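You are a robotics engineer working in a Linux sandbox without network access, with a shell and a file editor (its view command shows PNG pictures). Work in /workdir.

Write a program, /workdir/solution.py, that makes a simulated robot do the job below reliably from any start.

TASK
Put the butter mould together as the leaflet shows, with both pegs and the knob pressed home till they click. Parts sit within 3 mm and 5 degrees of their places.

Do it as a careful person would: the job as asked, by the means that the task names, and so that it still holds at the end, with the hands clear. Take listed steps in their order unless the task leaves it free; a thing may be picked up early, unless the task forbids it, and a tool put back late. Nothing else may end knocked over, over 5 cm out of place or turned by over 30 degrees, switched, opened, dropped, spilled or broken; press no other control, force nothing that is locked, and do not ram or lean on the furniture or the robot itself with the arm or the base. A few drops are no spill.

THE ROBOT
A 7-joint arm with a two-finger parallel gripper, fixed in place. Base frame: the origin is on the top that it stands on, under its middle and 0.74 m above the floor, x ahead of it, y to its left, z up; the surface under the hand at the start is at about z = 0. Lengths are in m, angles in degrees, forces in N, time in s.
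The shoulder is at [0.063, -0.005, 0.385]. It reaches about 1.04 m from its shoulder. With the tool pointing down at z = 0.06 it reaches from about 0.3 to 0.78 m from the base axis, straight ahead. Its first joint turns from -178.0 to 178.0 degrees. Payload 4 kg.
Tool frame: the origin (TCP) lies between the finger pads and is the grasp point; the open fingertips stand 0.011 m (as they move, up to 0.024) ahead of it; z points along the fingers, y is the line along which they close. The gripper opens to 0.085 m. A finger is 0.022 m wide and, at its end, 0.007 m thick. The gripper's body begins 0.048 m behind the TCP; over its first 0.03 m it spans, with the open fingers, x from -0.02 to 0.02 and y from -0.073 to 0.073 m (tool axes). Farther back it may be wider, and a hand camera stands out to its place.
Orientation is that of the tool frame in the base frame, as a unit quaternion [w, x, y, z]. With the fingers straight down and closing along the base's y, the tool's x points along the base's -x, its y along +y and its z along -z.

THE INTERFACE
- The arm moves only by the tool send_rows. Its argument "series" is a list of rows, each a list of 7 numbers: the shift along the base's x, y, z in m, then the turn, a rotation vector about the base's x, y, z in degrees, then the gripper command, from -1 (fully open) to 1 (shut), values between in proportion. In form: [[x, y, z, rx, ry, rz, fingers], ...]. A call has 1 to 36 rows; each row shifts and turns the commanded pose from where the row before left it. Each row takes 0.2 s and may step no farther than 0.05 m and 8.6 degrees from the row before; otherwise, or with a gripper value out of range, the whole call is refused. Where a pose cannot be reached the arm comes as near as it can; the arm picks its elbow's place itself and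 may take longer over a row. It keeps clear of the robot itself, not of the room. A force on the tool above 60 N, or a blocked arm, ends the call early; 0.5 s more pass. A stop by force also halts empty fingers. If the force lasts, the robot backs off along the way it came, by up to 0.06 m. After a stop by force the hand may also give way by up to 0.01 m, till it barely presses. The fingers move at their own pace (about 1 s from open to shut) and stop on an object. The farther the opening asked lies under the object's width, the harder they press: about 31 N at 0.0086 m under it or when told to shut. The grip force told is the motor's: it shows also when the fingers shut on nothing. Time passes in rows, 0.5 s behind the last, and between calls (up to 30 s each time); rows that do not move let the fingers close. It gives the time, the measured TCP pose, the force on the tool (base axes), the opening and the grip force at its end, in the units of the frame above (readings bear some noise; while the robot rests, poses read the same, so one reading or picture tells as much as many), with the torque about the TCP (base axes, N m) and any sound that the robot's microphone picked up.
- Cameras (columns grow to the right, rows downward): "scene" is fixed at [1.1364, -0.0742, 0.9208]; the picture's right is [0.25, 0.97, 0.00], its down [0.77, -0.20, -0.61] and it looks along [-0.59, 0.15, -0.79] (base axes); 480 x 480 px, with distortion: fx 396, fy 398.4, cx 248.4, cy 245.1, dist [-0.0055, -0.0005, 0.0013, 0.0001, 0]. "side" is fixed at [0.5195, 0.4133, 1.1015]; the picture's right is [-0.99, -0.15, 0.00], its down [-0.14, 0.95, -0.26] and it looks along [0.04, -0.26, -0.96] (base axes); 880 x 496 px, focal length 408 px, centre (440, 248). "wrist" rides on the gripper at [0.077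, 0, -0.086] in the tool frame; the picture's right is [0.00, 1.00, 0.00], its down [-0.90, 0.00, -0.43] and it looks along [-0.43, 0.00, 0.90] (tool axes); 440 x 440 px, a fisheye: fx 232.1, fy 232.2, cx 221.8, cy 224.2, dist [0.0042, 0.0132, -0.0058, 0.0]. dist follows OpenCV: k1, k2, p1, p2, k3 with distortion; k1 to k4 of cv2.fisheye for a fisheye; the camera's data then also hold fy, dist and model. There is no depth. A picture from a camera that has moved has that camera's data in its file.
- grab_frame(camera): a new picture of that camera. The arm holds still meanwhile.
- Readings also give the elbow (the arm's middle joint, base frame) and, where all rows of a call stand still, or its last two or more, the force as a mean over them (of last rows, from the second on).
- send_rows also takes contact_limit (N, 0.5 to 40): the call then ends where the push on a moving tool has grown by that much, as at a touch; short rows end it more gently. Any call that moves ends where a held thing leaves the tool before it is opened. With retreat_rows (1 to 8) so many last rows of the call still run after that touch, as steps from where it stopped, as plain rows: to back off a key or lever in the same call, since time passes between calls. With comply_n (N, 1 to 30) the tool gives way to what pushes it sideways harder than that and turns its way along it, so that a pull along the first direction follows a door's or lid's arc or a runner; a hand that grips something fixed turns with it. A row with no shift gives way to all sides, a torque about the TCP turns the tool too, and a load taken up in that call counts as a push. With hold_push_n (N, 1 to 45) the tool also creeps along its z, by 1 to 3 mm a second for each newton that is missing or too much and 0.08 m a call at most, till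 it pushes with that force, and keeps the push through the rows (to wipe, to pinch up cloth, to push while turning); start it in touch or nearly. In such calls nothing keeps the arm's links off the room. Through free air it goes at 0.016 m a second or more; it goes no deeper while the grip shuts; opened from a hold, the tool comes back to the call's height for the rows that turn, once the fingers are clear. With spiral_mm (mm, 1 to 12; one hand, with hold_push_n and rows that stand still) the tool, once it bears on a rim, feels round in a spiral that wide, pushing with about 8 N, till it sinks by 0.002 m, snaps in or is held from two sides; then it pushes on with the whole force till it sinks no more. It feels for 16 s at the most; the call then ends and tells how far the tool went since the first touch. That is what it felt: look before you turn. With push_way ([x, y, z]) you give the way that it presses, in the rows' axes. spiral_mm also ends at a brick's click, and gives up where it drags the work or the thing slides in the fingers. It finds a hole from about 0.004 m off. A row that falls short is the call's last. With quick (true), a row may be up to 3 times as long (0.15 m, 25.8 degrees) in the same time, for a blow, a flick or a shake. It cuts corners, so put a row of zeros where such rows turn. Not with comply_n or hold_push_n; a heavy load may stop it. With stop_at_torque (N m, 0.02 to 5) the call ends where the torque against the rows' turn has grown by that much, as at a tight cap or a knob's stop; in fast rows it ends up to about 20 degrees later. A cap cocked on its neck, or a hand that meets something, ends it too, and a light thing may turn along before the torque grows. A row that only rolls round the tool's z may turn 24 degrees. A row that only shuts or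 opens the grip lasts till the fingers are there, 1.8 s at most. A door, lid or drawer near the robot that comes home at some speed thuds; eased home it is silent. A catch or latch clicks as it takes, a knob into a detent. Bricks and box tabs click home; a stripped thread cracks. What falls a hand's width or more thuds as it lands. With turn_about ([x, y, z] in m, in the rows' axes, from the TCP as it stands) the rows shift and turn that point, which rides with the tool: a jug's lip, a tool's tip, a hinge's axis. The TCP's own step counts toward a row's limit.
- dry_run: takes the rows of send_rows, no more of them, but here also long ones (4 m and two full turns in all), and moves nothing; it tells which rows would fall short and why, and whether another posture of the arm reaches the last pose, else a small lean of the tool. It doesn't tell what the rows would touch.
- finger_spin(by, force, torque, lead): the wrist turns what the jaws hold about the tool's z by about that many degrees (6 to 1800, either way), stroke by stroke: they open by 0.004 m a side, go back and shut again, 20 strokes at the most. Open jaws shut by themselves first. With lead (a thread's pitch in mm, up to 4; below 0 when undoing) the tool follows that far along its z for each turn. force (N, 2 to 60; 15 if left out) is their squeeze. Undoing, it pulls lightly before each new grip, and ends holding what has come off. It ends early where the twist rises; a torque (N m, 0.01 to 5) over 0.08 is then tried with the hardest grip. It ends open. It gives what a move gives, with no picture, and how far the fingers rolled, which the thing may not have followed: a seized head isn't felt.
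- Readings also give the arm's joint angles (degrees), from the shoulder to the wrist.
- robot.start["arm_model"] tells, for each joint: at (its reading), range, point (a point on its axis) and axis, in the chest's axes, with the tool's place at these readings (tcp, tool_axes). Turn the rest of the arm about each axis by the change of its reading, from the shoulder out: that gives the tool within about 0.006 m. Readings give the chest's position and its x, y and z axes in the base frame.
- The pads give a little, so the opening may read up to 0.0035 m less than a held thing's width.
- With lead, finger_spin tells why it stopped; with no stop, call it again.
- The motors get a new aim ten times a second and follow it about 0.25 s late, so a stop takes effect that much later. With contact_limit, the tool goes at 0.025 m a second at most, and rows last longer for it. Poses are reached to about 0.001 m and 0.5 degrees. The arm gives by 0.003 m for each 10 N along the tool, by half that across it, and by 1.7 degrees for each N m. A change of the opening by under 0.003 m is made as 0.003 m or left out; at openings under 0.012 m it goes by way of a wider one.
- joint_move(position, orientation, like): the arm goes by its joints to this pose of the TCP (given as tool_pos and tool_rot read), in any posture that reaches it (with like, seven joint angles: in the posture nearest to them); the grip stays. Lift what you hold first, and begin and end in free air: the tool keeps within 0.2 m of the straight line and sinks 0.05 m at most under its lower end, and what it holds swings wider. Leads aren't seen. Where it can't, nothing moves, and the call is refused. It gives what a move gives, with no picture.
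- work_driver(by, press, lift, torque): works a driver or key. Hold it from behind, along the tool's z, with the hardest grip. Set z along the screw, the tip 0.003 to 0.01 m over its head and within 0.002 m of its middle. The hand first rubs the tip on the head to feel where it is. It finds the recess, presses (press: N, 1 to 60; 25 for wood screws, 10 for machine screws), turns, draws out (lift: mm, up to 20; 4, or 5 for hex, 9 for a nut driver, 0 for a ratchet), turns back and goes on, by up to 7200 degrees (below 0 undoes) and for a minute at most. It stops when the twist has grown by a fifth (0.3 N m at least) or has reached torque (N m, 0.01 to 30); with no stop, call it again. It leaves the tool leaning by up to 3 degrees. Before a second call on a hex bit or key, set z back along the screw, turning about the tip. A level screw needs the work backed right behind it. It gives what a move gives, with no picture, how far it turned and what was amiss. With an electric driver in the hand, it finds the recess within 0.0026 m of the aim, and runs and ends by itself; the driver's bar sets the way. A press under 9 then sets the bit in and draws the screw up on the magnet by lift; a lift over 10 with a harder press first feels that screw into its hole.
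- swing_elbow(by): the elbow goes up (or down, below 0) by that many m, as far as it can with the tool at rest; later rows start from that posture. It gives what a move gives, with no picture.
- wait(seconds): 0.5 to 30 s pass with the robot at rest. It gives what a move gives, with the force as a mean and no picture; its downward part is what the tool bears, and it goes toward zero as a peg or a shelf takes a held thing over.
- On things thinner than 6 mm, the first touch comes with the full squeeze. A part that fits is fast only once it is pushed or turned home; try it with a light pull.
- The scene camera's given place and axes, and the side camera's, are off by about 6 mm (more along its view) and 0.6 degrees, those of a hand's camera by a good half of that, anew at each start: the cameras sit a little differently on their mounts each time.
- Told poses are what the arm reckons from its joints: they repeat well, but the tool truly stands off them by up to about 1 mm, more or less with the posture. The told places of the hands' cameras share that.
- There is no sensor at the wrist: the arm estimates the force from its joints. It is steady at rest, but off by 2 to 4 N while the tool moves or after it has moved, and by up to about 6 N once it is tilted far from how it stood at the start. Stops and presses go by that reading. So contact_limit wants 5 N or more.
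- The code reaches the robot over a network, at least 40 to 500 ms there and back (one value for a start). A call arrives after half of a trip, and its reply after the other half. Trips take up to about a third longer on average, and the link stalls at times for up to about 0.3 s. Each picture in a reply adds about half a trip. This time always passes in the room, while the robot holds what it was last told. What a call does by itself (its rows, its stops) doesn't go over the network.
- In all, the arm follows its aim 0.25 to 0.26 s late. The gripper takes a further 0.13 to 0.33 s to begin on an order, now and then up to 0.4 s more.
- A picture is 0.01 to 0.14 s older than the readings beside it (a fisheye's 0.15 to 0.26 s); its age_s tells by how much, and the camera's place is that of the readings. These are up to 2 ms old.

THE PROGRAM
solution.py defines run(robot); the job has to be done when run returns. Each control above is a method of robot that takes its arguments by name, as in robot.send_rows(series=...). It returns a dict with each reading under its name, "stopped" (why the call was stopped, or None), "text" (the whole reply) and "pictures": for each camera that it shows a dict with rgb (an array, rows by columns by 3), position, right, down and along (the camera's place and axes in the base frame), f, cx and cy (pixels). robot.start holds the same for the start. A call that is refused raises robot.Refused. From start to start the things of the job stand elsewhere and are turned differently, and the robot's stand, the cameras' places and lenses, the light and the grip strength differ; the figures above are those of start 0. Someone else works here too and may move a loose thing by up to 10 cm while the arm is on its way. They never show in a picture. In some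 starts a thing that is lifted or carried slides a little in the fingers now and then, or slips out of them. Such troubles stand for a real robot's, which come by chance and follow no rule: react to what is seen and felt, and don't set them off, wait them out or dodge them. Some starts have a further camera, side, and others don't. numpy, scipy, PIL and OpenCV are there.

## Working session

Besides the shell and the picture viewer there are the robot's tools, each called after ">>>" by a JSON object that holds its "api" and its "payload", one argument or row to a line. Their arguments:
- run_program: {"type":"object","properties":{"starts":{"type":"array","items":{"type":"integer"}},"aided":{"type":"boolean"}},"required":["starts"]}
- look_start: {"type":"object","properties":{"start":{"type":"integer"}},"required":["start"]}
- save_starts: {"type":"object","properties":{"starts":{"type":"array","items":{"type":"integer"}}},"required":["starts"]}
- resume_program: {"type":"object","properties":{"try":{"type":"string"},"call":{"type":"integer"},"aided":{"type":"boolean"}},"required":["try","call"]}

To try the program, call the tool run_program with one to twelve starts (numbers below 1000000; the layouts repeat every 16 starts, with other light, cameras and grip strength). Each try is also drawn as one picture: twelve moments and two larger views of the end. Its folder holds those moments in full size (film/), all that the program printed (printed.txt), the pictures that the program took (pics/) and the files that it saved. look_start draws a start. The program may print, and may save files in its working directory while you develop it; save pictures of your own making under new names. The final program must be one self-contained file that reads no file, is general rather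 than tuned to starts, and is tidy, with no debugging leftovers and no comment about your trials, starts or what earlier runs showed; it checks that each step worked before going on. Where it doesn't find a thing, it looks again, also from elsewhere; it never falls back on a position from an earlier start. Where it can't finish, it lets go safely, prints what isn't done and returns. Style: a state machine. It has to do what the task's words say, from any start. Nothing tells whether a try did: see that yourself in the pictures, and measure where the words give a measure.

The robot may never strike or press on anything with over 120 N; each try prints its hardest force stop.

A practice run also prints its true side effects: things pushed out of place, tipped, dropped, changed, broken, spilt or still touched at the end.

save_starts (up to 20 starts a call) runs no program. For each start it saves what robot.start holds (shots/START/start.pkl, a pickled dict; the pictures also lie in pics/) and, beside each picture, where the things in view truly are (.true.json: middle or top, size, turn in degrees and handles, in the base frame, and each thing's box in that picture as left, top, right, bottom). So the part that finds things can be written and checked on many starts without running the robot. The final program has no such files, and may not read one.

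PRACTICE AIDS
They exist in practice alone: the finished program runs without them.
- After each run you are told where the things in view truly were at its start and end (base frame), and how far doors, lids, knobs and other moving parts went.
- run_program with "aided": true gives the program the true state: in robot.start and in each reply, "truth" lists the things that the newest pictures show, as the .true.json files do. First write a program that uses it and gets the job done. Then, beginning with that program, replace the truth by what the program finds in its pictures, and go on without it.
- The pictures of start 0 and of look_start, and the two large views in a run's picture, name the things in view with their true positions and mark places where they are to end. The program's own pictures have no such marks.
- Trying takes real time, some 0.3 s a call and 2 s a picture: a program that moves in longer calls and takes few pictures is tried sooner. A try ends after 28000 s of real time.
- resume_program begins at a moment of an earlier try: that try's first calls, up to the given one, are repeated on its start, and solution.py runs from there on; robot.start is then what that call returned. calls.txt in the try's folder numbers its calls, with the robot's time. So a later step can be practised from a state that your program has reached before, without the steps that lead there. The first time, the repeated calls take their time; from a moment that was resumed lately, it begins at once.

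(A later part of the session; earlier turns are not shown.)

```bash
cd /workdir && cat src/10_geom.py src/20_parts.py
```

```text
import collections
import copy
import functools
import itertools

import cv2
import numpy as np
from scipy import linalg, ndimage
from scipy.spatial import ConvexHull, cKDTree
from scipy.spatial.transform import Rotation

MM = 1e-3
X, Y, Z = np.eye(3)


# ---------------------------------------------------------------- poses (4 x 4 matrices)

def pose(R=None, p=(0, 0, 0)):
    T = np.eye(4)
    if R is not None:
        T[:3, :3] = R
    T[:3, 3] = p
    return T


def turn(axis, degrees):
    return cv2.Rodrigues(np.radians(degrees) * np.asarray(axis, float))[0]


def spin(axis, degrees):
    return pose(turn(axis, degrees))


def shift(x=0.0, y=0.0, z=0.0):
    return pose(None, (x, y, z))


def moved(T, by):
    return pose(T[:3, :3], T[:3, 3] + by)


def inv(T):
    return pose(T[:3, :3].T, -T[:3, :3].T @ T[:3, 3])


def apply(T, P):
    return np.asarray(P, float) @ T[:3, :3].T + T[:3, 3]


def unit(v):
    v = np.asarray(v, float)
    return v / np.maximum(np.linalg.norm(v, axis=-1, keepdims=True), 1e-12)


def rotvec(R):
    return Rotation.from_matrix(R).as_rotvec()


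def step_pose(d):
    return pose(Rotation.from_rotvec(d[3:]).as_matrix(), d[:3])


def pose_step(T):
    return np.r_[T[:3, 3], rotvec(T[:3, :3])]


def between(A, B, share):
    """The pose that lies this share of the way from A to B."""
    R = Rotation.from_rotvec(share * rotvec(B[:3, :3] @ A[:3, :3].T)).as_matrix()
    return pose(R @ A[:3, :3], A[:3, 3] + share * (B[:3, 3] - A[:3, 3]))


def apart(A, B):
    """The distance and the angle between two poses."""
    return np.linalg.norm(A[:3, 3] - B[:3, 3]), np.degrees(np.linalg.norm(rotvec(A[:3, :3] @ B[:3, :3].T)))


def frame_at(p):
    return pose(None, p)


def heading(v):
    return float(np.degrees(np.arctan2(v[1], v[0])))


def angle(a, b):
    return float(np.degrees(np.arccos(np.clip(unit(a) @ unit(b), -1, 1))))


def wrap(degrees, period=360.0):
    return (degrees + period / 2) % period - period / 2


def aligning(a, b):
    """The least rotation that takes direction a to direction b."""
    axis = np.cross(a, b)
    if np.linalg.norm(axis) < 1e-9:
        axis = np.cross(a, X if abs(a[0]) < 0.9 else Y)
    return turn(unit(axis), angle(a, b))


# ---------------------------------------------------------------- shapes (given in mm, kept in m)

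def thinned(points, gap):
    """The points, less those that lie within `gap` of an earlier one that is kept."""
    keep, tree = np.ones(len(points), bool), cKDTree(points)
    for i in range(len(points)):
        if keep[i]:
            keep[tree.query_ball_point(points[i], gap)] = False
            keep[i] = True
    return points[keep]


class Piece:
    """A convex solid."""

    def __init__(self, corners):
        self.corners = np.asarray(corners, float) * MM
        self.planes = np.unique(ConvexHull(self.corners).equations.round(7), axis=0)
        self.centre = (self.corners.min(0) + self.corners.max(0)) / 2
        self.radius = np.linalg.norm(self.corners - self.centre, axis=1).max()

    def distance(self, P):
        return (P @ self.planes[:, :3].T + self.planes[:, 3]).max(-1)

    def outline(self):
        return self.corners if self.radius < 0.05 else self.skin(self.radius / 4)

    def skin(self, spacing):
        """Points about `spacing` apart all over the solid, its corners among them."""
        points = [self.corners]
        for a, b, c in self.corners[ConvexHull(self.corners).simplices]:
            n = int(max(np.linalg.norm([b - a, c - a, c - b], axis=1)) / spacing * 1.5) + 1
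            i, j = np.triu_indices(n + 1)
            points.append(a + np.outer(i, b - a) / n + np.outer(n - j, c - a) / n)
        points = np.concatenate(points)
        rank = (np.abs(points @ self.planes[:, :3].T + self.planes[:, 3]) < 1e-6).sum(1)
        return thinned(points[np.argsort(-rank, kind="stable")], 0.75 * spacing)

    def hides(self, P, eye, slack):
        """Which of the points the solid hides from the eye."""
        hidden = np.zeros(len(P), bool)
        ray = eye - P
        t = np.clip(((self.centre - P) * ray).sum(1) / (ray * ray).sum(1), 0, 1)
        near = np.linalg.norm(P + t[:, None] * ray - self.centre, axis=1) < self.radius + abs(slack)
        if near.any():
            out = P[near] @ self.planes[:, :3].T + self.planes[:, 3] + slack
            rate = ray[near] @ self.planes[:, :3].T
            at = -out / np.where(np.abs(rate) < 1e-12, 1e-12, rate)
            enter = np.where(rate <= -1e-12, at, 0).max(1, initial=0)
            leave = np.where(rate > -1e-12, at, 1).min(1, initial=1)
            hidden[near] = enter < leave
        return hidden


def ring(r, z, n, at=(0, 0)):
    a = np.arange(n) * 2 * np.pi / n
    return np.c_[at[0] + r * np.cos(a), at[1] + r * np.sin(a), np.full(n, float(z))]


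class Shape:
    """A union of convex pieces, with the edges by which a camera can follow it; `inlay` has its thin bright lines."""

    def __init__(self, spacing=2.5):
        self.spacing = spacing
        self.pieces, self.smooth, self.inlay = [], [], None
        self.points, self.tangents = np.zeros((0, 3)), np.zeros((0, 3))

    def line(self, a, b):
        a, b = np.array(a, float), np.array(b, float)
        length = np.linalg.norm(b - a)
        if length > 3.5:
            t = np.linspace(1.7, length - 1.7, max(1, round((length - 3.4) / self.spacing) + 1)) / length
            self.points = np.r_[self.points, (a + t[:, None] * (b - a)) * MM]
            self.tangents = np.r_[self.tangents, np.tile(unit(b - a), (len(t), 1))]
        return self

    def loop(self, corners):
        for a, b in zip(corners, np.roll(corners, -1, axis=0)):
            self.line(a, b)
        return self

    def rectangle(self, x0, x1, y0, y1, z):
        return self.loop([(x0, y0, z), (x1, y0, z), (x1, y1, z), (x0, y1, z)])

    def circle(self, r, z, at=(0, 0)):
        n = max(20, round(2 * np.pi * r / self.spacing))
        self.points = np.r_[self.points, ring(r, z, n, at) * MM]
        self.tangents = np.r_[self.tangents, np.cross(Z, ring(1, 0, n))]
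        return self

    def solid(self, x0, x1, y0, y1, z0, z1):
        self.pieces.append(Piece(list(itertools.product((x0, x1), (y0, y1), (z0, z1)))))
        return self

    def box(self, x0, x1, y0, y1, z0, z1, foot=True):
        self.solid(x0, x1, y0, y1, z0, z1).rectangle(x0, x1, y0, y1, z1)
        if foot:
            self.rectangle(x0, x1, y0, y1, z0)
        for x, y in itertools.product((x0, x1), (y0, y1)):
            self.line((x, y, z0), (x, y, z1))
        return self

    def lathe(self, profile):
        """A convex turned piece round z; the profile lists (radius, height)."""
        self.pieces.append(Piece(np.concatenate([ring(r, z, 16) for r, z in profile])))
        self.smooth.append(np.concatenate([ring(r, z, 48) for r, z in profile]) * MM)
        return self

    def tube(self, inner, profile):
        """A turned piece with a bore, made of sectors."""
        rings = np.array([ring(r, z, 16) for r, z in profile + [(inner, profile[0][1]), (inner, profile[-1][1])]])
        self.pieces += [Piece(np.r_[rings[:, k - 1], rings[:, k]]) for k in range(16)]
        self.smooth.append(np.concatenate([ring(r, z, 48) for r, z in profile]) * MM)
        return self.circle(inner, profile[0][1]).circle(inner, profile[-1][1])

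    def add(self, other, T):
        for piece in other.pieces:
            self.pieces.append(Piece(apply(T, piece.corners) / MM))
        self.smooth += [apply(T, cloud) for cloud in other.smooth]
        self.points = np.r_[self.points, apply(T, other.points)]
        self.tangents = np.r_[self.tangents, other.tangents @ T[:3, :3].T]
        return self

    def hides(self, P, eye, slack):
        hidden = np.zeros(len(P), bool)
        for piece in self.pieces:
            hidden |= piece.hides(P, eye, slack)
        return hidden

    def distance(self, P):
        return np.min([piece.distance(P) for piece in self.pieces], axis=0)

    def skin(self, spacing):
        spacing = max(spacing, max(piece.radius for piece in self.pieces) / 16)
        points = np.concatenate([piece.skin(spacing) for piece in self.pieces])
        return points[self.distance(points) > -0.1 * MM]

    def flesh(self, low, high):
        """Points spread evenly through the inside."""
        points = np.random.default_rng(0).uniform(low, high, (3000, 3))
        return points[self.distance(points) < 0][:300]

    def contour(self, eye):
        """Points and tangents of the edges and outlines that the eye sees (shape's own frame)."""
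        P, T = [self.points], [self.tangents]
        for cloud in self.smooth:
            view = aligning(unit(cloud.mean(0) - eye), Z)
            q = (cloud - eye) @ view.T
            flat = q[:, :2] / q[:, 2:] * np.linalg.norm(cloud.mean(0) - eye)
            order = ConvexHull(flat).vertices
            order = np.r_[order, order[0]]
            run = np.r_[0, np.cumsum(np.linalg.norm(np.diff(flat[order], axis=0), axis=1))]
            s = np.arange(0, run[-1], 0.6 * self.spacing * MM)
            along = lambda u: np.stack([np.interp(u % run[-1], run, c) for c in cloud[order].T], 1)
            P.append(along(s))
            T.append(unit(along(s + 0.5 * MM) - along(s - 0.5 * MM)))
        P, T = np.concatenate(P), np.concatenate(T)
        seen = ~self.hides(P, eye, 0.15 * MM)
        return P[seen], T[seen]
# ---------------------------------------------------------------- the things of the job

class Kind:
    """What is known of a sort of thing: shape, colour, how it can lie and where the jaws can take it.

    `rests` are the directions of its own frame that may point up, the usual ones first; it may be laid down on the
    first `steady` of them. `holds` are (closing axis, width, point between the pads, awkwardness). `flips` are the
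    axes of half turns about its middle that leave it as it was; a `round` thing is the same at any turn about its z.
    `dyed` is the body that shows the colour, where that is not the whole shape.
    """

    def __init__(self, name, shape, colour, rests=(Z,), steady=1, holds=(), flips=(), round=False, dyed=None):
        self.name, self.shape, self.colour, self.holds, self.round = name, shape, colour, holds, round
        self.steady, self.dyed = steady, (dyed or shape).pieces
        self.corners = np.concatenate([piece.corners for piece in shape.pieces])
        self.middle = (self.corners.min(0) + self.corners.max(0)) / 2
        self.half = self.corners.max(0) - self.middle
        self.radius = np.linalg.norm(self.corners - self.middle, axis=1).max()
        self.skin = shape.skin(5 * MM if self.radius > 0.03 else 3 * MM)
        self.flesh = shape.flesh(self.corners.min(0), self.corners.max(0))
        self.flips = [np.eye(4)] + [shift(*self.middle) @ spin(axis, 180) @ shift(*-self.middle) for axis in flips]
        turns = range(0, 360, 15) if round else [0]
        self.symmetries = np.array([flip @ spin(Z, degrees) for flip in self.flips for degrees in turns])
        self.rests = []
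        for up in rests:
            T = pose(aligning(unit(up), Z))
            self.rests.append(moved(T, -np.r_[apply(T, self.middle)[:2], apply(T, self.corners)[:, 2].min()]))

    def apart(self, A, B):
        """The distance and the angle between two poses, leaving out what makes no difference to the thing."""
        return (np.linalg.norm(apply(A, self.middle) - apply(B, self.middle)),
                min(angle(A[:3, 2], (B @ flip)[:3, 2]) if self.round else apart(A, B @ flip)[1] for flip in self.flips))


class Thing:
    """One thing in the room; T is its pose, or None while it is not found."""

    def __init__(self, kind, T=None):
        self.kind, self.T = kind, T

    @property
    def middle(self):
        return apply(self.T, self.kind.middle)

    def distance(self, P):
        return self.kind.shape.distance(apply(inv(self.T), P))


def holds(axis, width, awkwardness, x=0, y=0, z=0):
    """Holds of one sort at every combination of these places (mm)."""
    return [(axis, width, point, awkwardness) for point in itertools.product(*map(np.atleast_1d, (x, y, z)))]


def base_shape():
    shape = Shape().box(-119.7, 119.7, -74.9, 74.9, 0, 19, foot=False).box(-109.75, 109.75, -54.8, 54.8, 19, 32)
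    shape.rectangle(-30.6, 30.6, -14.3, 14.3, 32)
    for k in (-1, 1):
        shape.rectangle(-75.3, 75.3, k * 25.6, k * 38.3, 32)
        shape.box(k * 96 - 10.8, k * 96 + 10.8, -10.8, 10.8, 32, 90).circle(3.9, 90, (k * 96, 0))
    return shape


def wall_shape(length, height, notch, root, notches_up):
    inner, outer = notch
    level = (lambda z: z) if notches_up else (lambda z: height - z)
    half = [(length, 0), (length, height), (outer, height), (outer, root), (inner, root), (inner, height)]
    outline = [(x, level(z)) for x, z in half] + [(-x, level(z)) for x, z in half[::-1]]
    shape = Shape()
    for y in (-5.9, 5.9):
        shape.loop([(x, y, z) for x, z in outline])
    for x, z in outline:
        shape.line((x, -5.9, z), (x, 5.9, z))
    shape.solid(-length, length, -5.9, 5.9, level(0), level(root)).solid(-inner, inner, -5.9, 5.9, 0, height)
    return shape.solid(outer, length, -5.9, 5.9, 0, height).solid(-length, -outer, -5.9, 5.9, 0, height)


def block_shape():
    shape = Shape().box(-49.4, 49.4, -25.4, 25.4, 8, 20).solid(-30, 30, -14, 14, 0, 8)
    shape.inlay = Shape().solid(-49.4, 49.4, -25.4, 25.4, 8, 20)
    for k in (-1, 1):
        shape.inlay.line((-43, k * 21.25, 20), (43, k * 21.25, 20)).line((k * 45.4, -19, 20), (k * 45.4, 19, 20))
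    return shape


def board_shape():
    shape = Shape().box(-120, 120, -120, 120, 0, 8, foot=False).add(PEG_HOLDER, np.eye(4))
    return shape.solid(-65, -55, 54, 118, 8, 16).solid(55, 65, 54, 118, 8, 16)


def rack_shape():
    shape = Shape().box(-90, 90, -110, 110, 0, 8, foot=False)
    for slot, side in itertools.product((-81, -27, 27, 81), (-9.5, 9.5)):
        shape.solid(-21, 21, slot + side - 2, slot + side + 2, 8, 18)
    return shape


def leaflet_shape():
    shape = Shape(10).loop([(-210, -96, 0), (210, -96, 0), (210, 39, 265), (-210, 39, 265)])
    shape.pieces.append(Piece([(x, y, z) for x in (-210, 210) for y, z in ((-96, 0), (39, 265), (96, 0))]))
    return shape


PEG_HOLDER = Shape().box(-110, -20, -100, -70, 8, 26, foot=False).circle(4.5, 26, (-90, -85)).circle(4.5, 26, (-40, -85))
PLINTH = Shape().solid(-110, 110, -55, 55, 19, 32)
BASE = Kind("base", base_shape(), "wood", flips=[Z], dyed=PLINTH)
RACK = Kind("slotted board", rack_shape(), "slate", flips=[Z], dyed=Shape().solid(-90, 90, -110, 110, 0, 8))
BOARD = Kind("butter board", board_shape(), "slate", dyed=Shape().solid(-120, 120, -120, 120, 0, 8))
STAND = Kind("robot's stand", Shape().solid(-100, 121, -140, 209, 60, 98).solid(-100, 140, -90, 90, 0, 60)
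             .solid(-85, -15, 115, 185, 0, 900), "slate")
LEAFLET = Kind("leaflet", leaflet_shape(), "white")
BLOCK = Kind("carved block", block_shape(), "carved", rests=[Z, -Z, X, Y], steady=3, flips=[Z],
             holds=holds(Y, 51, 0, z=14) + holds(Y, 51, 1, x=(-25, 25), z=14) + holds(Y, 51, 2, x=(-28, 28), z=(8.5, 18))
             + holds(Z, 20, 3, x=(-22, 22), y=(-8, 8), z=10))
LONG_SIDE = Kind("long side", wall_shape(74.6, 64, (49.4, 62.6), 34.5, True), "beech", rests=[Z, Y, X, -Z], steady=3,
                 flips=[Z], holds=holds(Y, 12, 0, z=50) + holds(Y, 12, 1, z=14) + holds(Y, 12, 2, x=(-35, 35), z=50)
                 + holds(Y, 12, 2, x=(-55, 55), z=20) + holds(Z, 64, 1, x=(-35, 0, 35), z=32)
                 + holds(Z, 64, 2, x=(-36, 36), y=(-5.5, 5.5), z=32))
SHORT_END = Kind("short end", wall_shape(51.5, 58, (25.3, 38.8), 28, False), "beech", rests=[Z, Y, X, -Z], steady=3,
                 flips=[Z], holds=holds(Y, 12, 0, z=46) + holds(Y, 12, 1, z=14) + holds(Y, 12, 2, x=(-36, -14, 14, 36), z=44)
                 + holds(Y, 12, 3, x=(-20, 20), z=16) + holds(Z, 58, 1, x=(-14, 0, 14), z=29)
                 + holds(Z, 58, 2, x=(-14, 14), y=(-5.5, 5.5), z=29))
PLUNGER = Kind("plunger", Shape().box(-49.4, 49.4, -25.4, 25.4, 0, 10).lathe([(8, 10), (8, 75), (7, 76)])
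               .lathe([(5, 76), (5, 86), (4, 87)]), "beech", rests=[Z, (0, 1, -0.27), (1, 0, -0.58)], steady=3, flips=[Z],
               holds=holds(X, 16, 0, z=62) + holds(Y, 16, 0, z=62) + holds(X, 16, 2, y=(-3, 0, 3), z=48)
               + holds(Y, 16, 2, z=48) + holds(Y, 51, 4, x=(-30, 30), z=5))
YOKE = Kind("yoke", Shape().box(-109.8, 109.8, -24.9, 24.9, 0, 12).circle(8.1, 12).circle(8.1, 0)
            .circle(4, 12, (96, 0)).circle(4, 12, (-96, 0)).circle(4, 0, (96, 0)).circle(4, 0, (-96, 0)), "beech",
            rests=[Z, Y], flips=[X, Y, Z],
            holds=holds(Y, 50, 0, z=6) + holds(Y, 50, 2, x=(-25, 25), z=6) + holds(Y, 50, 6, x=(-50, 50), z=6)
            + holds(Z, 12, 2, x=22, y=(0, 12), z=6))
PEG = Kind("peg", Shape(1.5).lathe([(2.6, 0), (4, 2.5), (4, 27.8)]).lathe([(9, 27.8), (9, 40.2), (6, 44.4)]).circle(6, 44.4),
           "walnut", rests=[X, Z, -Z], round=True, holds=holds(Y, 18, 0, z=34) + holds(Y, 8, 3, z=14) + holds(Z, 45, 2, z=22.2))
COLLAR = Kind("collar", Shape(2).tube(8.5, [(15.2, 0), (15.9, 0.7), (15.9, 11.3), (15.2, 12)]), "brass",
              rests=[Z, (0.42, 0, 1), X], flips=[X], round=True, dyed=Shape().lathe([(15.9, 0), (15.9, 12)]),
              holds=holds(Y, 32, 0, z=6) + holds(Z, 12, 2, z=6))
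KNOB = Kind("knob", Shape(2).lathe([(12.8, 0), (12.8, 12)]).lathe([(10.7, 1), (17.7, 14.3), (17.7, 23.6), (9.5, 28.6), (1, 29)]),
            "walnut", rests=[Z, X, -Z, (1, 0, 0.34)], steady=2, round=True,
            holds=holds(Y, 35.4, 0, z=18) + holds(Z, 29, 3, z=14.5))


class Step:
    """A step of the leaflet: a part, its place on the base (mm, degrees) and how far it slides down to it (mm).

    It may be let go any of `early` mm short of its place. A part that `clicks` is then pressed home.
    """

    def __init__(self, kind, place, depth, yaw=0, early=(0,), clicks=False):
        self.kind, self.depth, self.early, self.clicks = kind, depth * MM, np.array(early) * MM, clicks
        self.T = frame_at(np.array(place) * MM) @ spin(Z, yaw)


STEPS = [Step(BLOCK, (0, 0, 26), 6, early=(0, 1.5, 3)),
         Step(LONG_SIDE, (0, -32, 26), 18), Step(LONG_SIDE, (0, 32, 26), 18),
         Step(SHORT_END, (-56, 0, 32), 58, yaw=90), Step(SHORT_END, (56, 0, 32), 58, yaw=90),
         Step(PLUNGER, (0, 0, 46), 44),
         Step(YOKE, (0, 0, 90), 43, early=(0, 5)),
         Step(PEG, (-96, 0, 74.2), 27.8, early=(0, 4, 8, 11, 14), clicks=True),
         Step(PEG, (96, 0, 74.2), 27.8, early=(0, 4, 8, 11, 14), clicks=True),
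         Step(COLLAR, (0, 0, 102), 31, early=(0, 4, 8, 13)),
         Step(KNOB, (0, 0, 122), 11, clicks=True)]


# ---------------------------------------------------------------- the hand

SPAN = 0.0853


def fingertip(opening):
    """How far the fingertips stand ahead of the TCP."""
    return np.sqrt(0.0575 ** 2 - (0.037 - (SPAN - opening) / 2) ** 2) - 0.033


@functools.lru_cache(maxsize=None)
def hand(opening_mm):
    """The gripper in the tool frame: its shape, points all over it, its camera and wrist, and each point's berth."""
    u, t = opening_mm / 2, fingertip(opening_mm * MM) / MM
    outlines = [(11, [(u, t), (u + 7, t), (u + 7, t - 38), (u, t - 38)]),
                (14, [(u + 6, t - 12), (u + 13, t - 14), (u + 31, t - 45), (u + 31, t - 57), (u + 2, t - 51)]),
                (20, [(u + 1, t - 40), (u + 14, t - 40), (6, -80), (20, -84)]),
                (14, [(u + 17, t - 51), (u + 32, t - 51), (u / 4 + 60, -u / 2 - 72), (30, -92), (24, -75)])]
    shape = Shape()
    for half, outline in outlines:
        for side in (-1, 1):
            shape.pieces.append(Piece([(x, side * y, z) for x in (-half, half) for y, z in outline]))
    shape.pieces.append(Piece([(x * a, y * b, z) for a, b, z in ((22, 40, -60), (38, 43, -95), (40, 43, -150))
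                               for x in (-1, 1) for y in (-1, 1)]))
    sight = copy.deepcopy(shape)
    shape.lathe([(50, -330), (50, -150)]).solid(30, 115, -24, 24, -130, -72).solid(30, 88, -48, 48, -185, -135)
    skin = [piece.skin(spacing * MM) for piece, spacing in zip(shape.pieces, [3.5] * 2 + [7] * 2 + [14] * 5 + [22] * 3)]
    berth = np.repeat([0] * 2 + [1] * 2 + [3] * 4 + [6] + [10] * 3, [len(points) for points in skin]) * MM
    return sight, np.concatenate(skin), berth
```

```bash
cd /workdir && cat src/32_relief.py src/35_world.py
```

```text
# ---------------------------------------------------------------- seeing in depth

def agreement(view, q, normal, P, other):
    """How well the other view shows each of the view's edge points at each of its possible places P, and if it sees them."""
    middle = P[:, P.shape[1] // 2]

    def carried(step):
        ray = view.rays(q + step)
        return other.project(view.eye + ray * (middle[:, 2:] - view.eye[2]) / ray[:, 2:]) - other.project(middle)

    along, across = unit(carried(normal[:, ::-1] * (1, -1))), carried(normal)
    theirs, facing, nearest = other.edges
    u = other.project(P)
    k = nearest[tuple(np.clip(np.rint(2 * u), 0, np.array(nearest.shape[::-1]) - 1).astype(int).T[::-1])].T
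    off = u - theirs[k]
    gap = np.abs((off * facing[k]).sum(2)) + np.maximum(np.linalg.norm(off, axis=2) - 1.2, 0)
    like = np.exp(-0.5 * (gap / 0.8) ** 2 - 0.5 * ((facing[k] * along[:, None]).sum(2) / 0.3) ** 2)
    i, j = np.nonzero(like > 0.03)
    sides = []
    for side in (-2.2, 2.2):
        ratio = np.log((sample(other.image, u[i, j] + side * across[i]) + 12) / (sample(view.image, q + side * normal)[i] + 12))
        sides.append(np.exp(-0.5 * (ratio.mean(1) / 0.2) ** 2 - 1.5 * ratio.var(1) / 0.08 ** 2))
    like[i, j] *= 0.25 + 0.5 * np.maximum(*sides) + 0.25 * np.minimum(*sides)
    return like * other.sees(u), other.sees(u)


def triangulate(view, views, p, reach, gaps):
    """The points in space, within reach of p, at which the view's edges meet those of the other views."""
    q, normal = (array[::2] for array in view.edges[:2])
    ray = view.rays(q)
    near = (np.linalg.norm(np.cross(ray, p - view.eye), axis=1) < reach) & (ray[:, 2] < -0.4)
    q, normal, ray = q[near], normal[near], ray[near]
    drops = 1 / np.linspace(1 / (view.eye[2] + 4 * MM), 1 / max(view.eye[2] - 0.17, 0.1), 140)
    P = view.eye - ray[:, None] * (drops / ray[:, 2:])[..., None]
    votes, voters = np.sum([agreement(view, q, normal, P, other) for other in views if other is not view], axis=0)
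    score = votes / np.maximum(voters, max(len(views) - 2, 2))
    peak = (score == ndimage.maximum_filter1d(score, 9, axis=1)) & (score > 0.2)
    merit = np.zeros(score.shape)
    if peak.any():
        gap = gaps(P[peak])
        merit[peak] = score[peak] + 0.2 * (np.abs(gap) < 2.5 * MM) - (gap < -2.5 * MM)
    second, best = np.sort(merit, axis=1)[:, -2:].T
    return P[np.arange(len(P)), merit.argmax(1)][best > np.maximum(0.45, second + 0.1)]


class Relief:
    """The points of a scene that several views agree on; `strange` ones lie on nothing that is known."""

    def __init__(self, views, p, reach, gaps):
        clouds = [triangulate(view, views, p, reach, gaps) for view in views]
        self.sights = [(view.eye, cloud[::2]) for view, cloud in zip(views, clouds)]
        points = np.concatenate(clouds + [p[None]])
        points = points[gaps(points) > 2.5 * MM]
        company = cKDTree(points).query_ball_point(points, 3 * MM, return_length=True)
        self.strange = thinned(points[company > 3], 2.5 * MM)

    def match(self, kind, T):
        """The share of the strange points round about that the thing explains, less that of what it would have hidden."""
        back = inv(T)
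        local = apply(back, self.strange)
        explained = (np.abs(kind.shape.distance(local)) < 2 * MM).sum()
        about = (np.linalg.norm(local - kind.middle, axis=1) < 1.3 * kind.radius + 0.01).sum()
        against = sum(kind.shape.hides(apply(back, cloud), apply(back, eye), 1.5 * MM).sum() for eye, cloud in self.sights) / 3
        return float((explained - against) / (about + against + kind.radius / (2.5 * MM)))

    def close_in(self, kind, up, random, tries=120):
        """Lays the edges that the thing shows from `up` on the strange points, from many random beginnings.

        Gives the poses, each with the number of points that it has caught.
        """
        shapes = [kind.shape] + [kind.shape.inlay] * bool(kind.shape.inlay)
        edges = np.concatenate([shape.contour(kind.middle + 0.25 * up)[0] for shape in shapes])
        tree, cloud = cKDTree(edges), self.strange
        near = np.linalg.norm(cloud - cloud[random.integers(len(cloud), size=tries), None], axis=2) < 1.5 * kind.radius
        chosen = np.argsort(random.random(near.shape) - near, axis=1)[:, :80]
        P, used = cloud[chosen], np.take_along_axis(near, chosen, 1)
        R = np.array([turn(Z, yaw) for yaw in np.linspace(0, 360, tries, endpoint=False)]) @ aligning(up, Z)
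        anchors = edges.mean(0) + random.random((tries, 1)) ** 2 * (random.choice(edges, tries) - edges.mean(0))
        at = (P * used[..., None]).sum(1) / used.sum(1)[:, None] - np.einsum("nij,nj->ni", R, anchors)
        for width in np.geomspace(0.3 * kind.radius, 1.5 * MM, 30):
            distance, nearest = tree.query((P - at[:, None]) @ R)
            weight = used / (1 + (distance / width) ** 2) ** 2
            share = weight[..., None] / weight.sum(1)[:, None, None]
            mine, theirs = (share * edges[nearest]).sum(1), (share * P).sum(1)
            U, _, V = np.linalg.svd((share * (P - theirs[:, None])).transpose(0, 2, 1) @ (edges[nearest] - mine[:, None]))
            U[:, :, 2] *= np.linalg.det(U @ V)[:, None]
            R = U @ V
            at = theirs - np.einsum("nij,nj->ni", R, mine)
        return list(zip(weight.sum(1) / used.sum(1) * near.sum(1), map(pose, R, at)))

    def propose(self, kind, count):
        """The poses, all unlike, at which the thing best explains the strange points."""
        if len(self.strange) < 6:
            return []
        ups = [unit(up) for up in itertools.product((1, 0, -1), repeat=3) if 0 < np.abs(up).sum() < 3]
        random, found = np.random.default_rng(0), []
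        for up in ups:
            for _, T in sorted(self.close_in(kind, up, random), key=lambda entry: -entry[0])[:16]:
                found.append((self.match(kind, T), T))
        poses = []
        for _, T in sorted(found, key=lambda entry: -entry[0]):
            if len(poses) < count and all(np.any(np.array(kind.apart(T, other)) > (5 * MM, 8)) for other in poses):
                poses.append(T)
        return poses
# ---------------------------------------------------------------- what is where

def best_views(views, p, count):
    """The views that see the point best: from near and from above."""
    ray = [view.eye - p for view in views]
    merit = [r[2] / np.linalg.norm(r) ** 2 * view.sees(view.project(p)) for view, r in zip(views, ray)]
    return [views[k] for k in np.argsort(merit)[::-1][:count] if merit[k] > 0.35 * max(merit)]


def canonical(kind, T):
    """The same pose of a round thing, turned about its axis till its x points as far down as it can."""
    if not kind.round:
        return T
    return T @ spin(Z, heading(-T[2, :2]) if abs(T[2, 2]) < 0.999 else -heading(T[:3, 0]))


LEVELS = (0.0, 8 * MM, 16 * MM)
NEARBY = (7, 6, 5, 4, 3, 3)
FAINT, LIKELY, SURE = 0.5, 0.8, 1.05


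class World:
    """The table and the things on it."""

    LOW, HIGH = np.array([-0.2, -0.8]), np.array([1.05, 0.85])

    def __init__(self):
        self.mould, self.leaflet = Thing(BASE), Thing(LEAFLET)
        self.boards = [Thing(BOARD), Thing(RACK)]
        kinds = [YOKE, LONG_SIDE, LONG_SIDE, SHORT_END, SHORT_END, PLUNGER, BLOCK, KNOB, COLLAR, PEG, PEG]
        self.loose = [Thing(kind) for kind in kinds]
        self.stand, self.todo = Thing(STAND, np.eye(4)), list(STEPS)
        self.edges, self.rim = None, np.zeros((0, 2))

    def things(self, *but):
        every = [self.leaflet, self.mould, *self.boards, *self.loose]
        return [thing for thing in every if thing.T is not None and thing not in but]

    def near(self, p, reach, *but):
        return [thing for thing in self.things(*but) if np.linalg.norm(thing.middle - p) < reach + thing.kind.radius]

    def gaps(self, P, *but, reach=0.04):
        """Each point's distance, up to `reach`, from the table and the things on it."""
        flat = P.reshape(-1, 3)
        gap = np.minimum(flat[:, 2], reach)
        low, high = flat.min(0), flat.max(0)
        for thing in self.things(*but) + [self.stand]:
            berth = 0.02 if thing is self.leaflet else 0.0
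            corners = apply(thing.T, thing.kind.corners)
            if (corners.min(0) < high + reach + berth).all() and (corners.max(0) > low - reach - berth).all():
                local = apply(inv(thing.T), flat)
                near = np.flatnonzero((np.abs(local - thing.kind.middle) < thing.kind.half + reach + berth).all(1))
                gap[near] = np.minimum(gap[near], thing.kind.shape.distance(local[near]) - berth)
        return gap.reshape(P.shape[:-1])

    def learn_table(self, chart):
        green = chart.layer([view.colours["table"] for view in chart.views], 0) > 0.7
        green = ndimage.binary_opening(green, iterations=2)
        labels, _ = ndimage.label(green)
        sizes = np.bincount(labels[green])
        self.widen_table(chart.grid[green & (sizes > 0.05 * sizes.max())[labels]])

    def widen_table(self, points):
        hull = ConvexHull(np.r_[self.rim, points[:, :2]])
        self.edges, self.rim = hull.equations, hull.points[hull.vertices]

    def screen(self, view):
        """Takes the leaflet's drawings out of a view, and tones down the floor beyond the table."""
        if self.leaflet.T is not None:
            view.clear &= ~view.silhouette(LEAFLET.shape.pieces, self.leaflet.T, 4)
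        t = np.linspace(0, 1, 25)[:, None]
        rim = np.concatenate([a + t * (b - a) for a, b in zip(self.rim, np.roll(self.rim, -1, axis=0))])
        top = np.zeros(view.clear.shape, np.uint8)
        cv2.fillPoly(top, [np.rint(view.project(np.c_[rim, np.zeros(len(rim))])).astype(np.int32)], 1)
        beyond = ndimage.distance_transform_edt(top == 0) * view.eye[2] / view.focal[0]
        for name in ("walnut", "carved"):
            view.colours[name] *= np.interp(beyond, (7 * MM, 16 * MM), (1, 0.3)).astype(np.float32)
        return view

    def chart(self, views, p=None, reach=0.0):
        """A chart of the whole table, or of a patch round p."""
        low, high = self.rim.min(0) - 0.1, self.rim.max(0) + 0.1
        if p is not None:
            low, high = p[:2] - reach, p[:2] + reach
        return Chart(views, low, high)

    def inland(self, P):
        """How far the points lie inside the table's edge."""
        return -(P[..., :2] @ self.edges[:, :2].T + self.edges[:, 2]).max(-1)

    def room(self, spots, *but):
        """How far the spots lie from the ground that things take up, tall ones with a berth, and from the table's edge."""
        room = self.inland(spots) - 0.02
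        for thing in self.things(*but) + [self.stand]:
            edges = ConvexHull(apply(thing.T, thing.kind.corners)[:, :2]).equations
            berth = 0.04 * (thing in (self.leaflet, self.stand))
            room = np.minimum(room, (spots @ edges[:, :2].T + edges[:, 2]).max(1) - berth)
        return room

    def clashes(self, kind, T, others):
        for other in others:
            if bool(other.kind.holds) == bool(kind.holds):
                theirs = kind.shape.distance(apply(inv(T) @ other.T, other.kind.flesh))
                if np.mean(other.distance(apply(T, kind.flesh)) < 0) > 0.2 or np.mean(theirs < 0) > 0.2:
                    return True
        return False

    def sunk(self, kind, T):
        """The share of a part's skin that lies within the mould, the seats that are still empty apart."""
        P = apply(inv(self.mould.T) @ T, kind.skin)
        P = P[self.mould.kind.shape.distance(P) < -2 * MM]
        for step in self.todo:
            P = P[step.kind.shape.distance(apply(inv(step.T), P)) > 1.5 * MM]
        return len(P) / len(kind.skin)

    def stands(self, kind, T, others):
        """Whether something bears a thing at this pose."""
        P = apply(T, kind.skin)
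        lowest = P[:, 2].min()
        borne = lowest < 22 * MM or any(other.distance(P).min() < 7 * MM for other in others)
        return lowest > -7 * MM and borne

    def judge(self, kind, T, views, reaches, leeway=1.0, but=(), relief=None):
        """Fits a thing of this kind from T; gives how well it then explains the pictures, and the pose."""
        middle = apply(T, kind.middle)
        others = self.near(middle, kind.radius + 0.08, *but)
        views = views if relief else best_views(views, middle, 3)
        lean = 0.1 if not kind.holds else 8 if kind.round else 3 if relief else 0.06 / kind.radius
        sigma = leeway * spread(3, 3, 1.5 if kind.holds else 0.1, lean, lean, 4)
        hiding = [other for other in others if other.kind.colour != "slate" or not kind.round or abs(T[2, 2]) > 0.9]
        T, support = fit(kind.shape, T, views, hiding, frame_at(middle), sigma, reaches)
        if not support or self.clashes(kind, T, others) or not self.stands(kind, T, others):
            return 0.0, T
        if kind.holds and self.mould in others:
            support -= 4 * self.sunk(kind, T)
        colour = colour_match(kind, T, views, others)
        return support + (relief.match(kind, T) + 0.5 * max(colour, 0) if relief else colour), canonical(kind, T)

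    def search(self, thing, chart, anyhow=False):
        """The best (score, pose) for the thing all over the chart; `anyhow` allows for its having been dropped."""
        kind = thing.kind
        rests = range(len(kind.rests) if anyhow or kind.round else 1)
        images = [unexplained(view, kind, self.things(thing)) for view in chart.views]
        allowed = self.inland(chart.grid) > (-0.025 if kind.round else 0.012)
        proposals = [(score, T, 0.1 * rest ** 0.5) for rest, level in itertools.product(rests, LEVELS[:2 if kind.holds else 1])
                     for score, T in chart.propose(kind, rest, level, images, allowed, 8)]
        proposals.sort(key=lambda proposal: proposal[2] - proposal[0])
        reaches = (24, 24, 16, 12, 8, 6) if kind is LEAFLET else NEARBY
        judged = [(*self.judge(kind, T, chart.views, reaches, but=[thing]), odd)
                  for _, T, odd in proposals[:32 if anyhow else 16]]
        return max(judged, key=lambda entry: entry[0] - 0.3 * entry[2], default=(0.0, None))[:2]

    def find(self, thing, chart, anyhow=False):
        score, T = self.search(thing, chart, anyhow)
        if score > (0.7 if thing.kind.holds else 0.6):
            thing.T = T

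    def track(self, thing, views, closely=False, anyhow=False):
        """Follows a part from where it was last seen, and looks round about if it is no longer there; gives its score."""
        kind, middle = thing.kind, thing.middle
        score, T = self.judge(kind, thing.T, views, NEARBY, but=[thing])
        for reach, enough in ((0.025, np.inf if closely or kind.round else 1.3), (0.15, SURE)):
            if score < enough:
                found = self.search(thing, self.chart(views, middle, reach + kind.radius), anyhow)
                if found[0] > score + 0.02:
                    score, T = found
        if score > LIKELY:
            thing.T = self.levelled(kind, T, views, [thing])
        return score

    def recognise(self, thing, views, p, guesses):
        """Finds a part near p, however it lies and whatever it lies on, by what stands out in depth: (score, pose)."""
        kind = thing.kind
        relief = Relief(views, p, 0.16, lambda P: self.gaps(P, thing, reach=0.01))
        poses = guesses + relief.propose(kind, 24) + [self.search(thing, self.chart(views, p, 0.16 + kind.radius), True)[1]]
        score, T = max((self.judge(kind, T, views, (8, 7, 6, 5, 4, 3, 2.5, 2.5), but=[thing], relief=relief)
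                        for T in poses if T is not None), key=lambda found: found[0], default=(0.0, None))
        return score, self.levelled(kind, T, views, [thing]) if score > FAINT else None

    def suspect(self, kind, chart, tried):
        """The spot, away from those tried, with the most of the kind's colour that nothing accounts for."""
        amount = chart.layer([unexplained(view, kind, self.things()) for view in chart.views], 2)
        amount = ndimage.gaussian_filter(amount * (self.inland(chart.grid) > 0.005), kind.radius / 3 / chart.cell)
        for p in tried:
            amount[np.linalg.norm(chart.grid - p[:2], axis=2) < 0.08] *= 0.3
        return chart.grid.reshape(-1, 2)[amount.argmax()]

    def levelled(self, kind, T, views, but):
        """Where a thing lies flat on the table or a board, its pose fitted with that in mind."""
        for rest, flip in itertools.product(kind.rests, kind.flips):
            up = T[:3, :3] @ flip[:3, :3] @ rest[2, :3]
            if np.abs(rest[2, :3]).max() > 0.999 and angle(up, Z) < (7 if kind.round else 2.5):
                middle = apply(T, kind.middle)
                flat = frame_at(middle) @ pose(aligning(up, Z)) @ frame_at(-middle) @ T
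                lowest = apply(flat, kind.corners)[:, 2].min()
                level = min(LEVELS, key=lambda z: abs(z - lowest))
                if abs(level - lowest) < 3.5 * MM:
                    others = [other for other in self.near(middle, kind.radius + 0.08, *but) if other.kind.holds]
                    return fit(kind.shape, moved(flat, (level - lowest) * Z), views, others, frame_at(middle),
                               spread(2, 2, 0.02, 0.01, 0.01, 2), (3, 3, 2.5, 2.5))[0]
        return T

    def sight_mould(self, views):
        """Fits the mould to the views, and looks for it in them if it has been moved; tells whether it is seen."""
        mould = self.mould
        shape, others = mould.kind.shape, self.near(mould.middle, 0.2, mould)
        steady, loose = spread(0.3, 0.3, 0.15, 0.02, 0.02, 0.15), spread(3, 3, 0.15, 0.02, 0.02, 1.5)
        level = shift(*mould.T[:2, 3]) @ spin(Z, heading(mould.T[:3, 0]))
        T, support = fit(shape, level, views, others, level, steady, (3, 3, 2.5, 2.5))
        U, better = fit(shape, level, views, others, level, loose, (9, 7, 5, 4, 3, 2.5, 2.5))
        if max(support, better) < 0.33:
            score, found = self.search(mould, self.chart(views, mould.middle, 0.28))
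            if score > 0.6:
                level = min((found @ flip for flip in BASE.flips), key=lambda F: angle(F[:3, 0], T[:3, 0]))
                U, better = fit(shape, level, views, others, level, loose, (6, 4, 3, 2.5, 2.5))
        if better > support + 0.04:
            T, support = U, better
        if support > 0.33:
            mould.T = T
        return support > 0.33

    def sight_boards(self, views, p):
        """Fits the boards near p to the views."""
        for board in self.boards:
            if board.T is not None and board.distance(p) < 0.05:
                others = self.near(board.middle, 0.2, board)
                level = shift(*board.T[:2, 3]) @ spin(Z, heading(board.T[:3, 0]))
                fits = [fit(board.kind.shape, level, views, others, level, spread(mm, mm, 0.1, 0.02, 0.02, mm / 2), reaches)
                        for mm, reaches in ((0.5, (3, 3)), (4, (12, 10, 8, 6, 4, 3, 3)))]
                board.T = fits[int(fits[1][1] > fits[0][1] + 0.03)][0]

    def build_in(self, part, step):
        """Makes a part that sits in its place one with the mould."""
        self.loose.remove(part)
        self.todo.remove(step)
        shape = copy.deepcopy(self.mould.kind.shape).add(step.kind.shape, step.T)
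        self.mould.kind = Kind("mould", shape, BASE.colour, flips=[Z], dyed=PLINTH)

    def find_boards(self, chart):
        for board in self.boards:
            if board.T is None:
                self.find(board, chart)
            if board.T is not None:
                self.widen_table(apply(board.T, board.kind.corners))
        board = self.boards[0]
        if board.T is not None:
            def holder_seen(T):
                spot = apply(T, PEG_HOLDER.pieces[0].centre)
                views = best_views(chart.views, spot, 3)
                return fit(PEG_HOLDER, T, views, [], frame_at(spot), spread(1, 1, 0.3, 0.1, 0.1, 0.5), (4, 3, 3))[1]
            board.T = max((board.T @ spin(Z, yaw) for yaw in (0, 90, 180, 270)), key=holder_seen)
```

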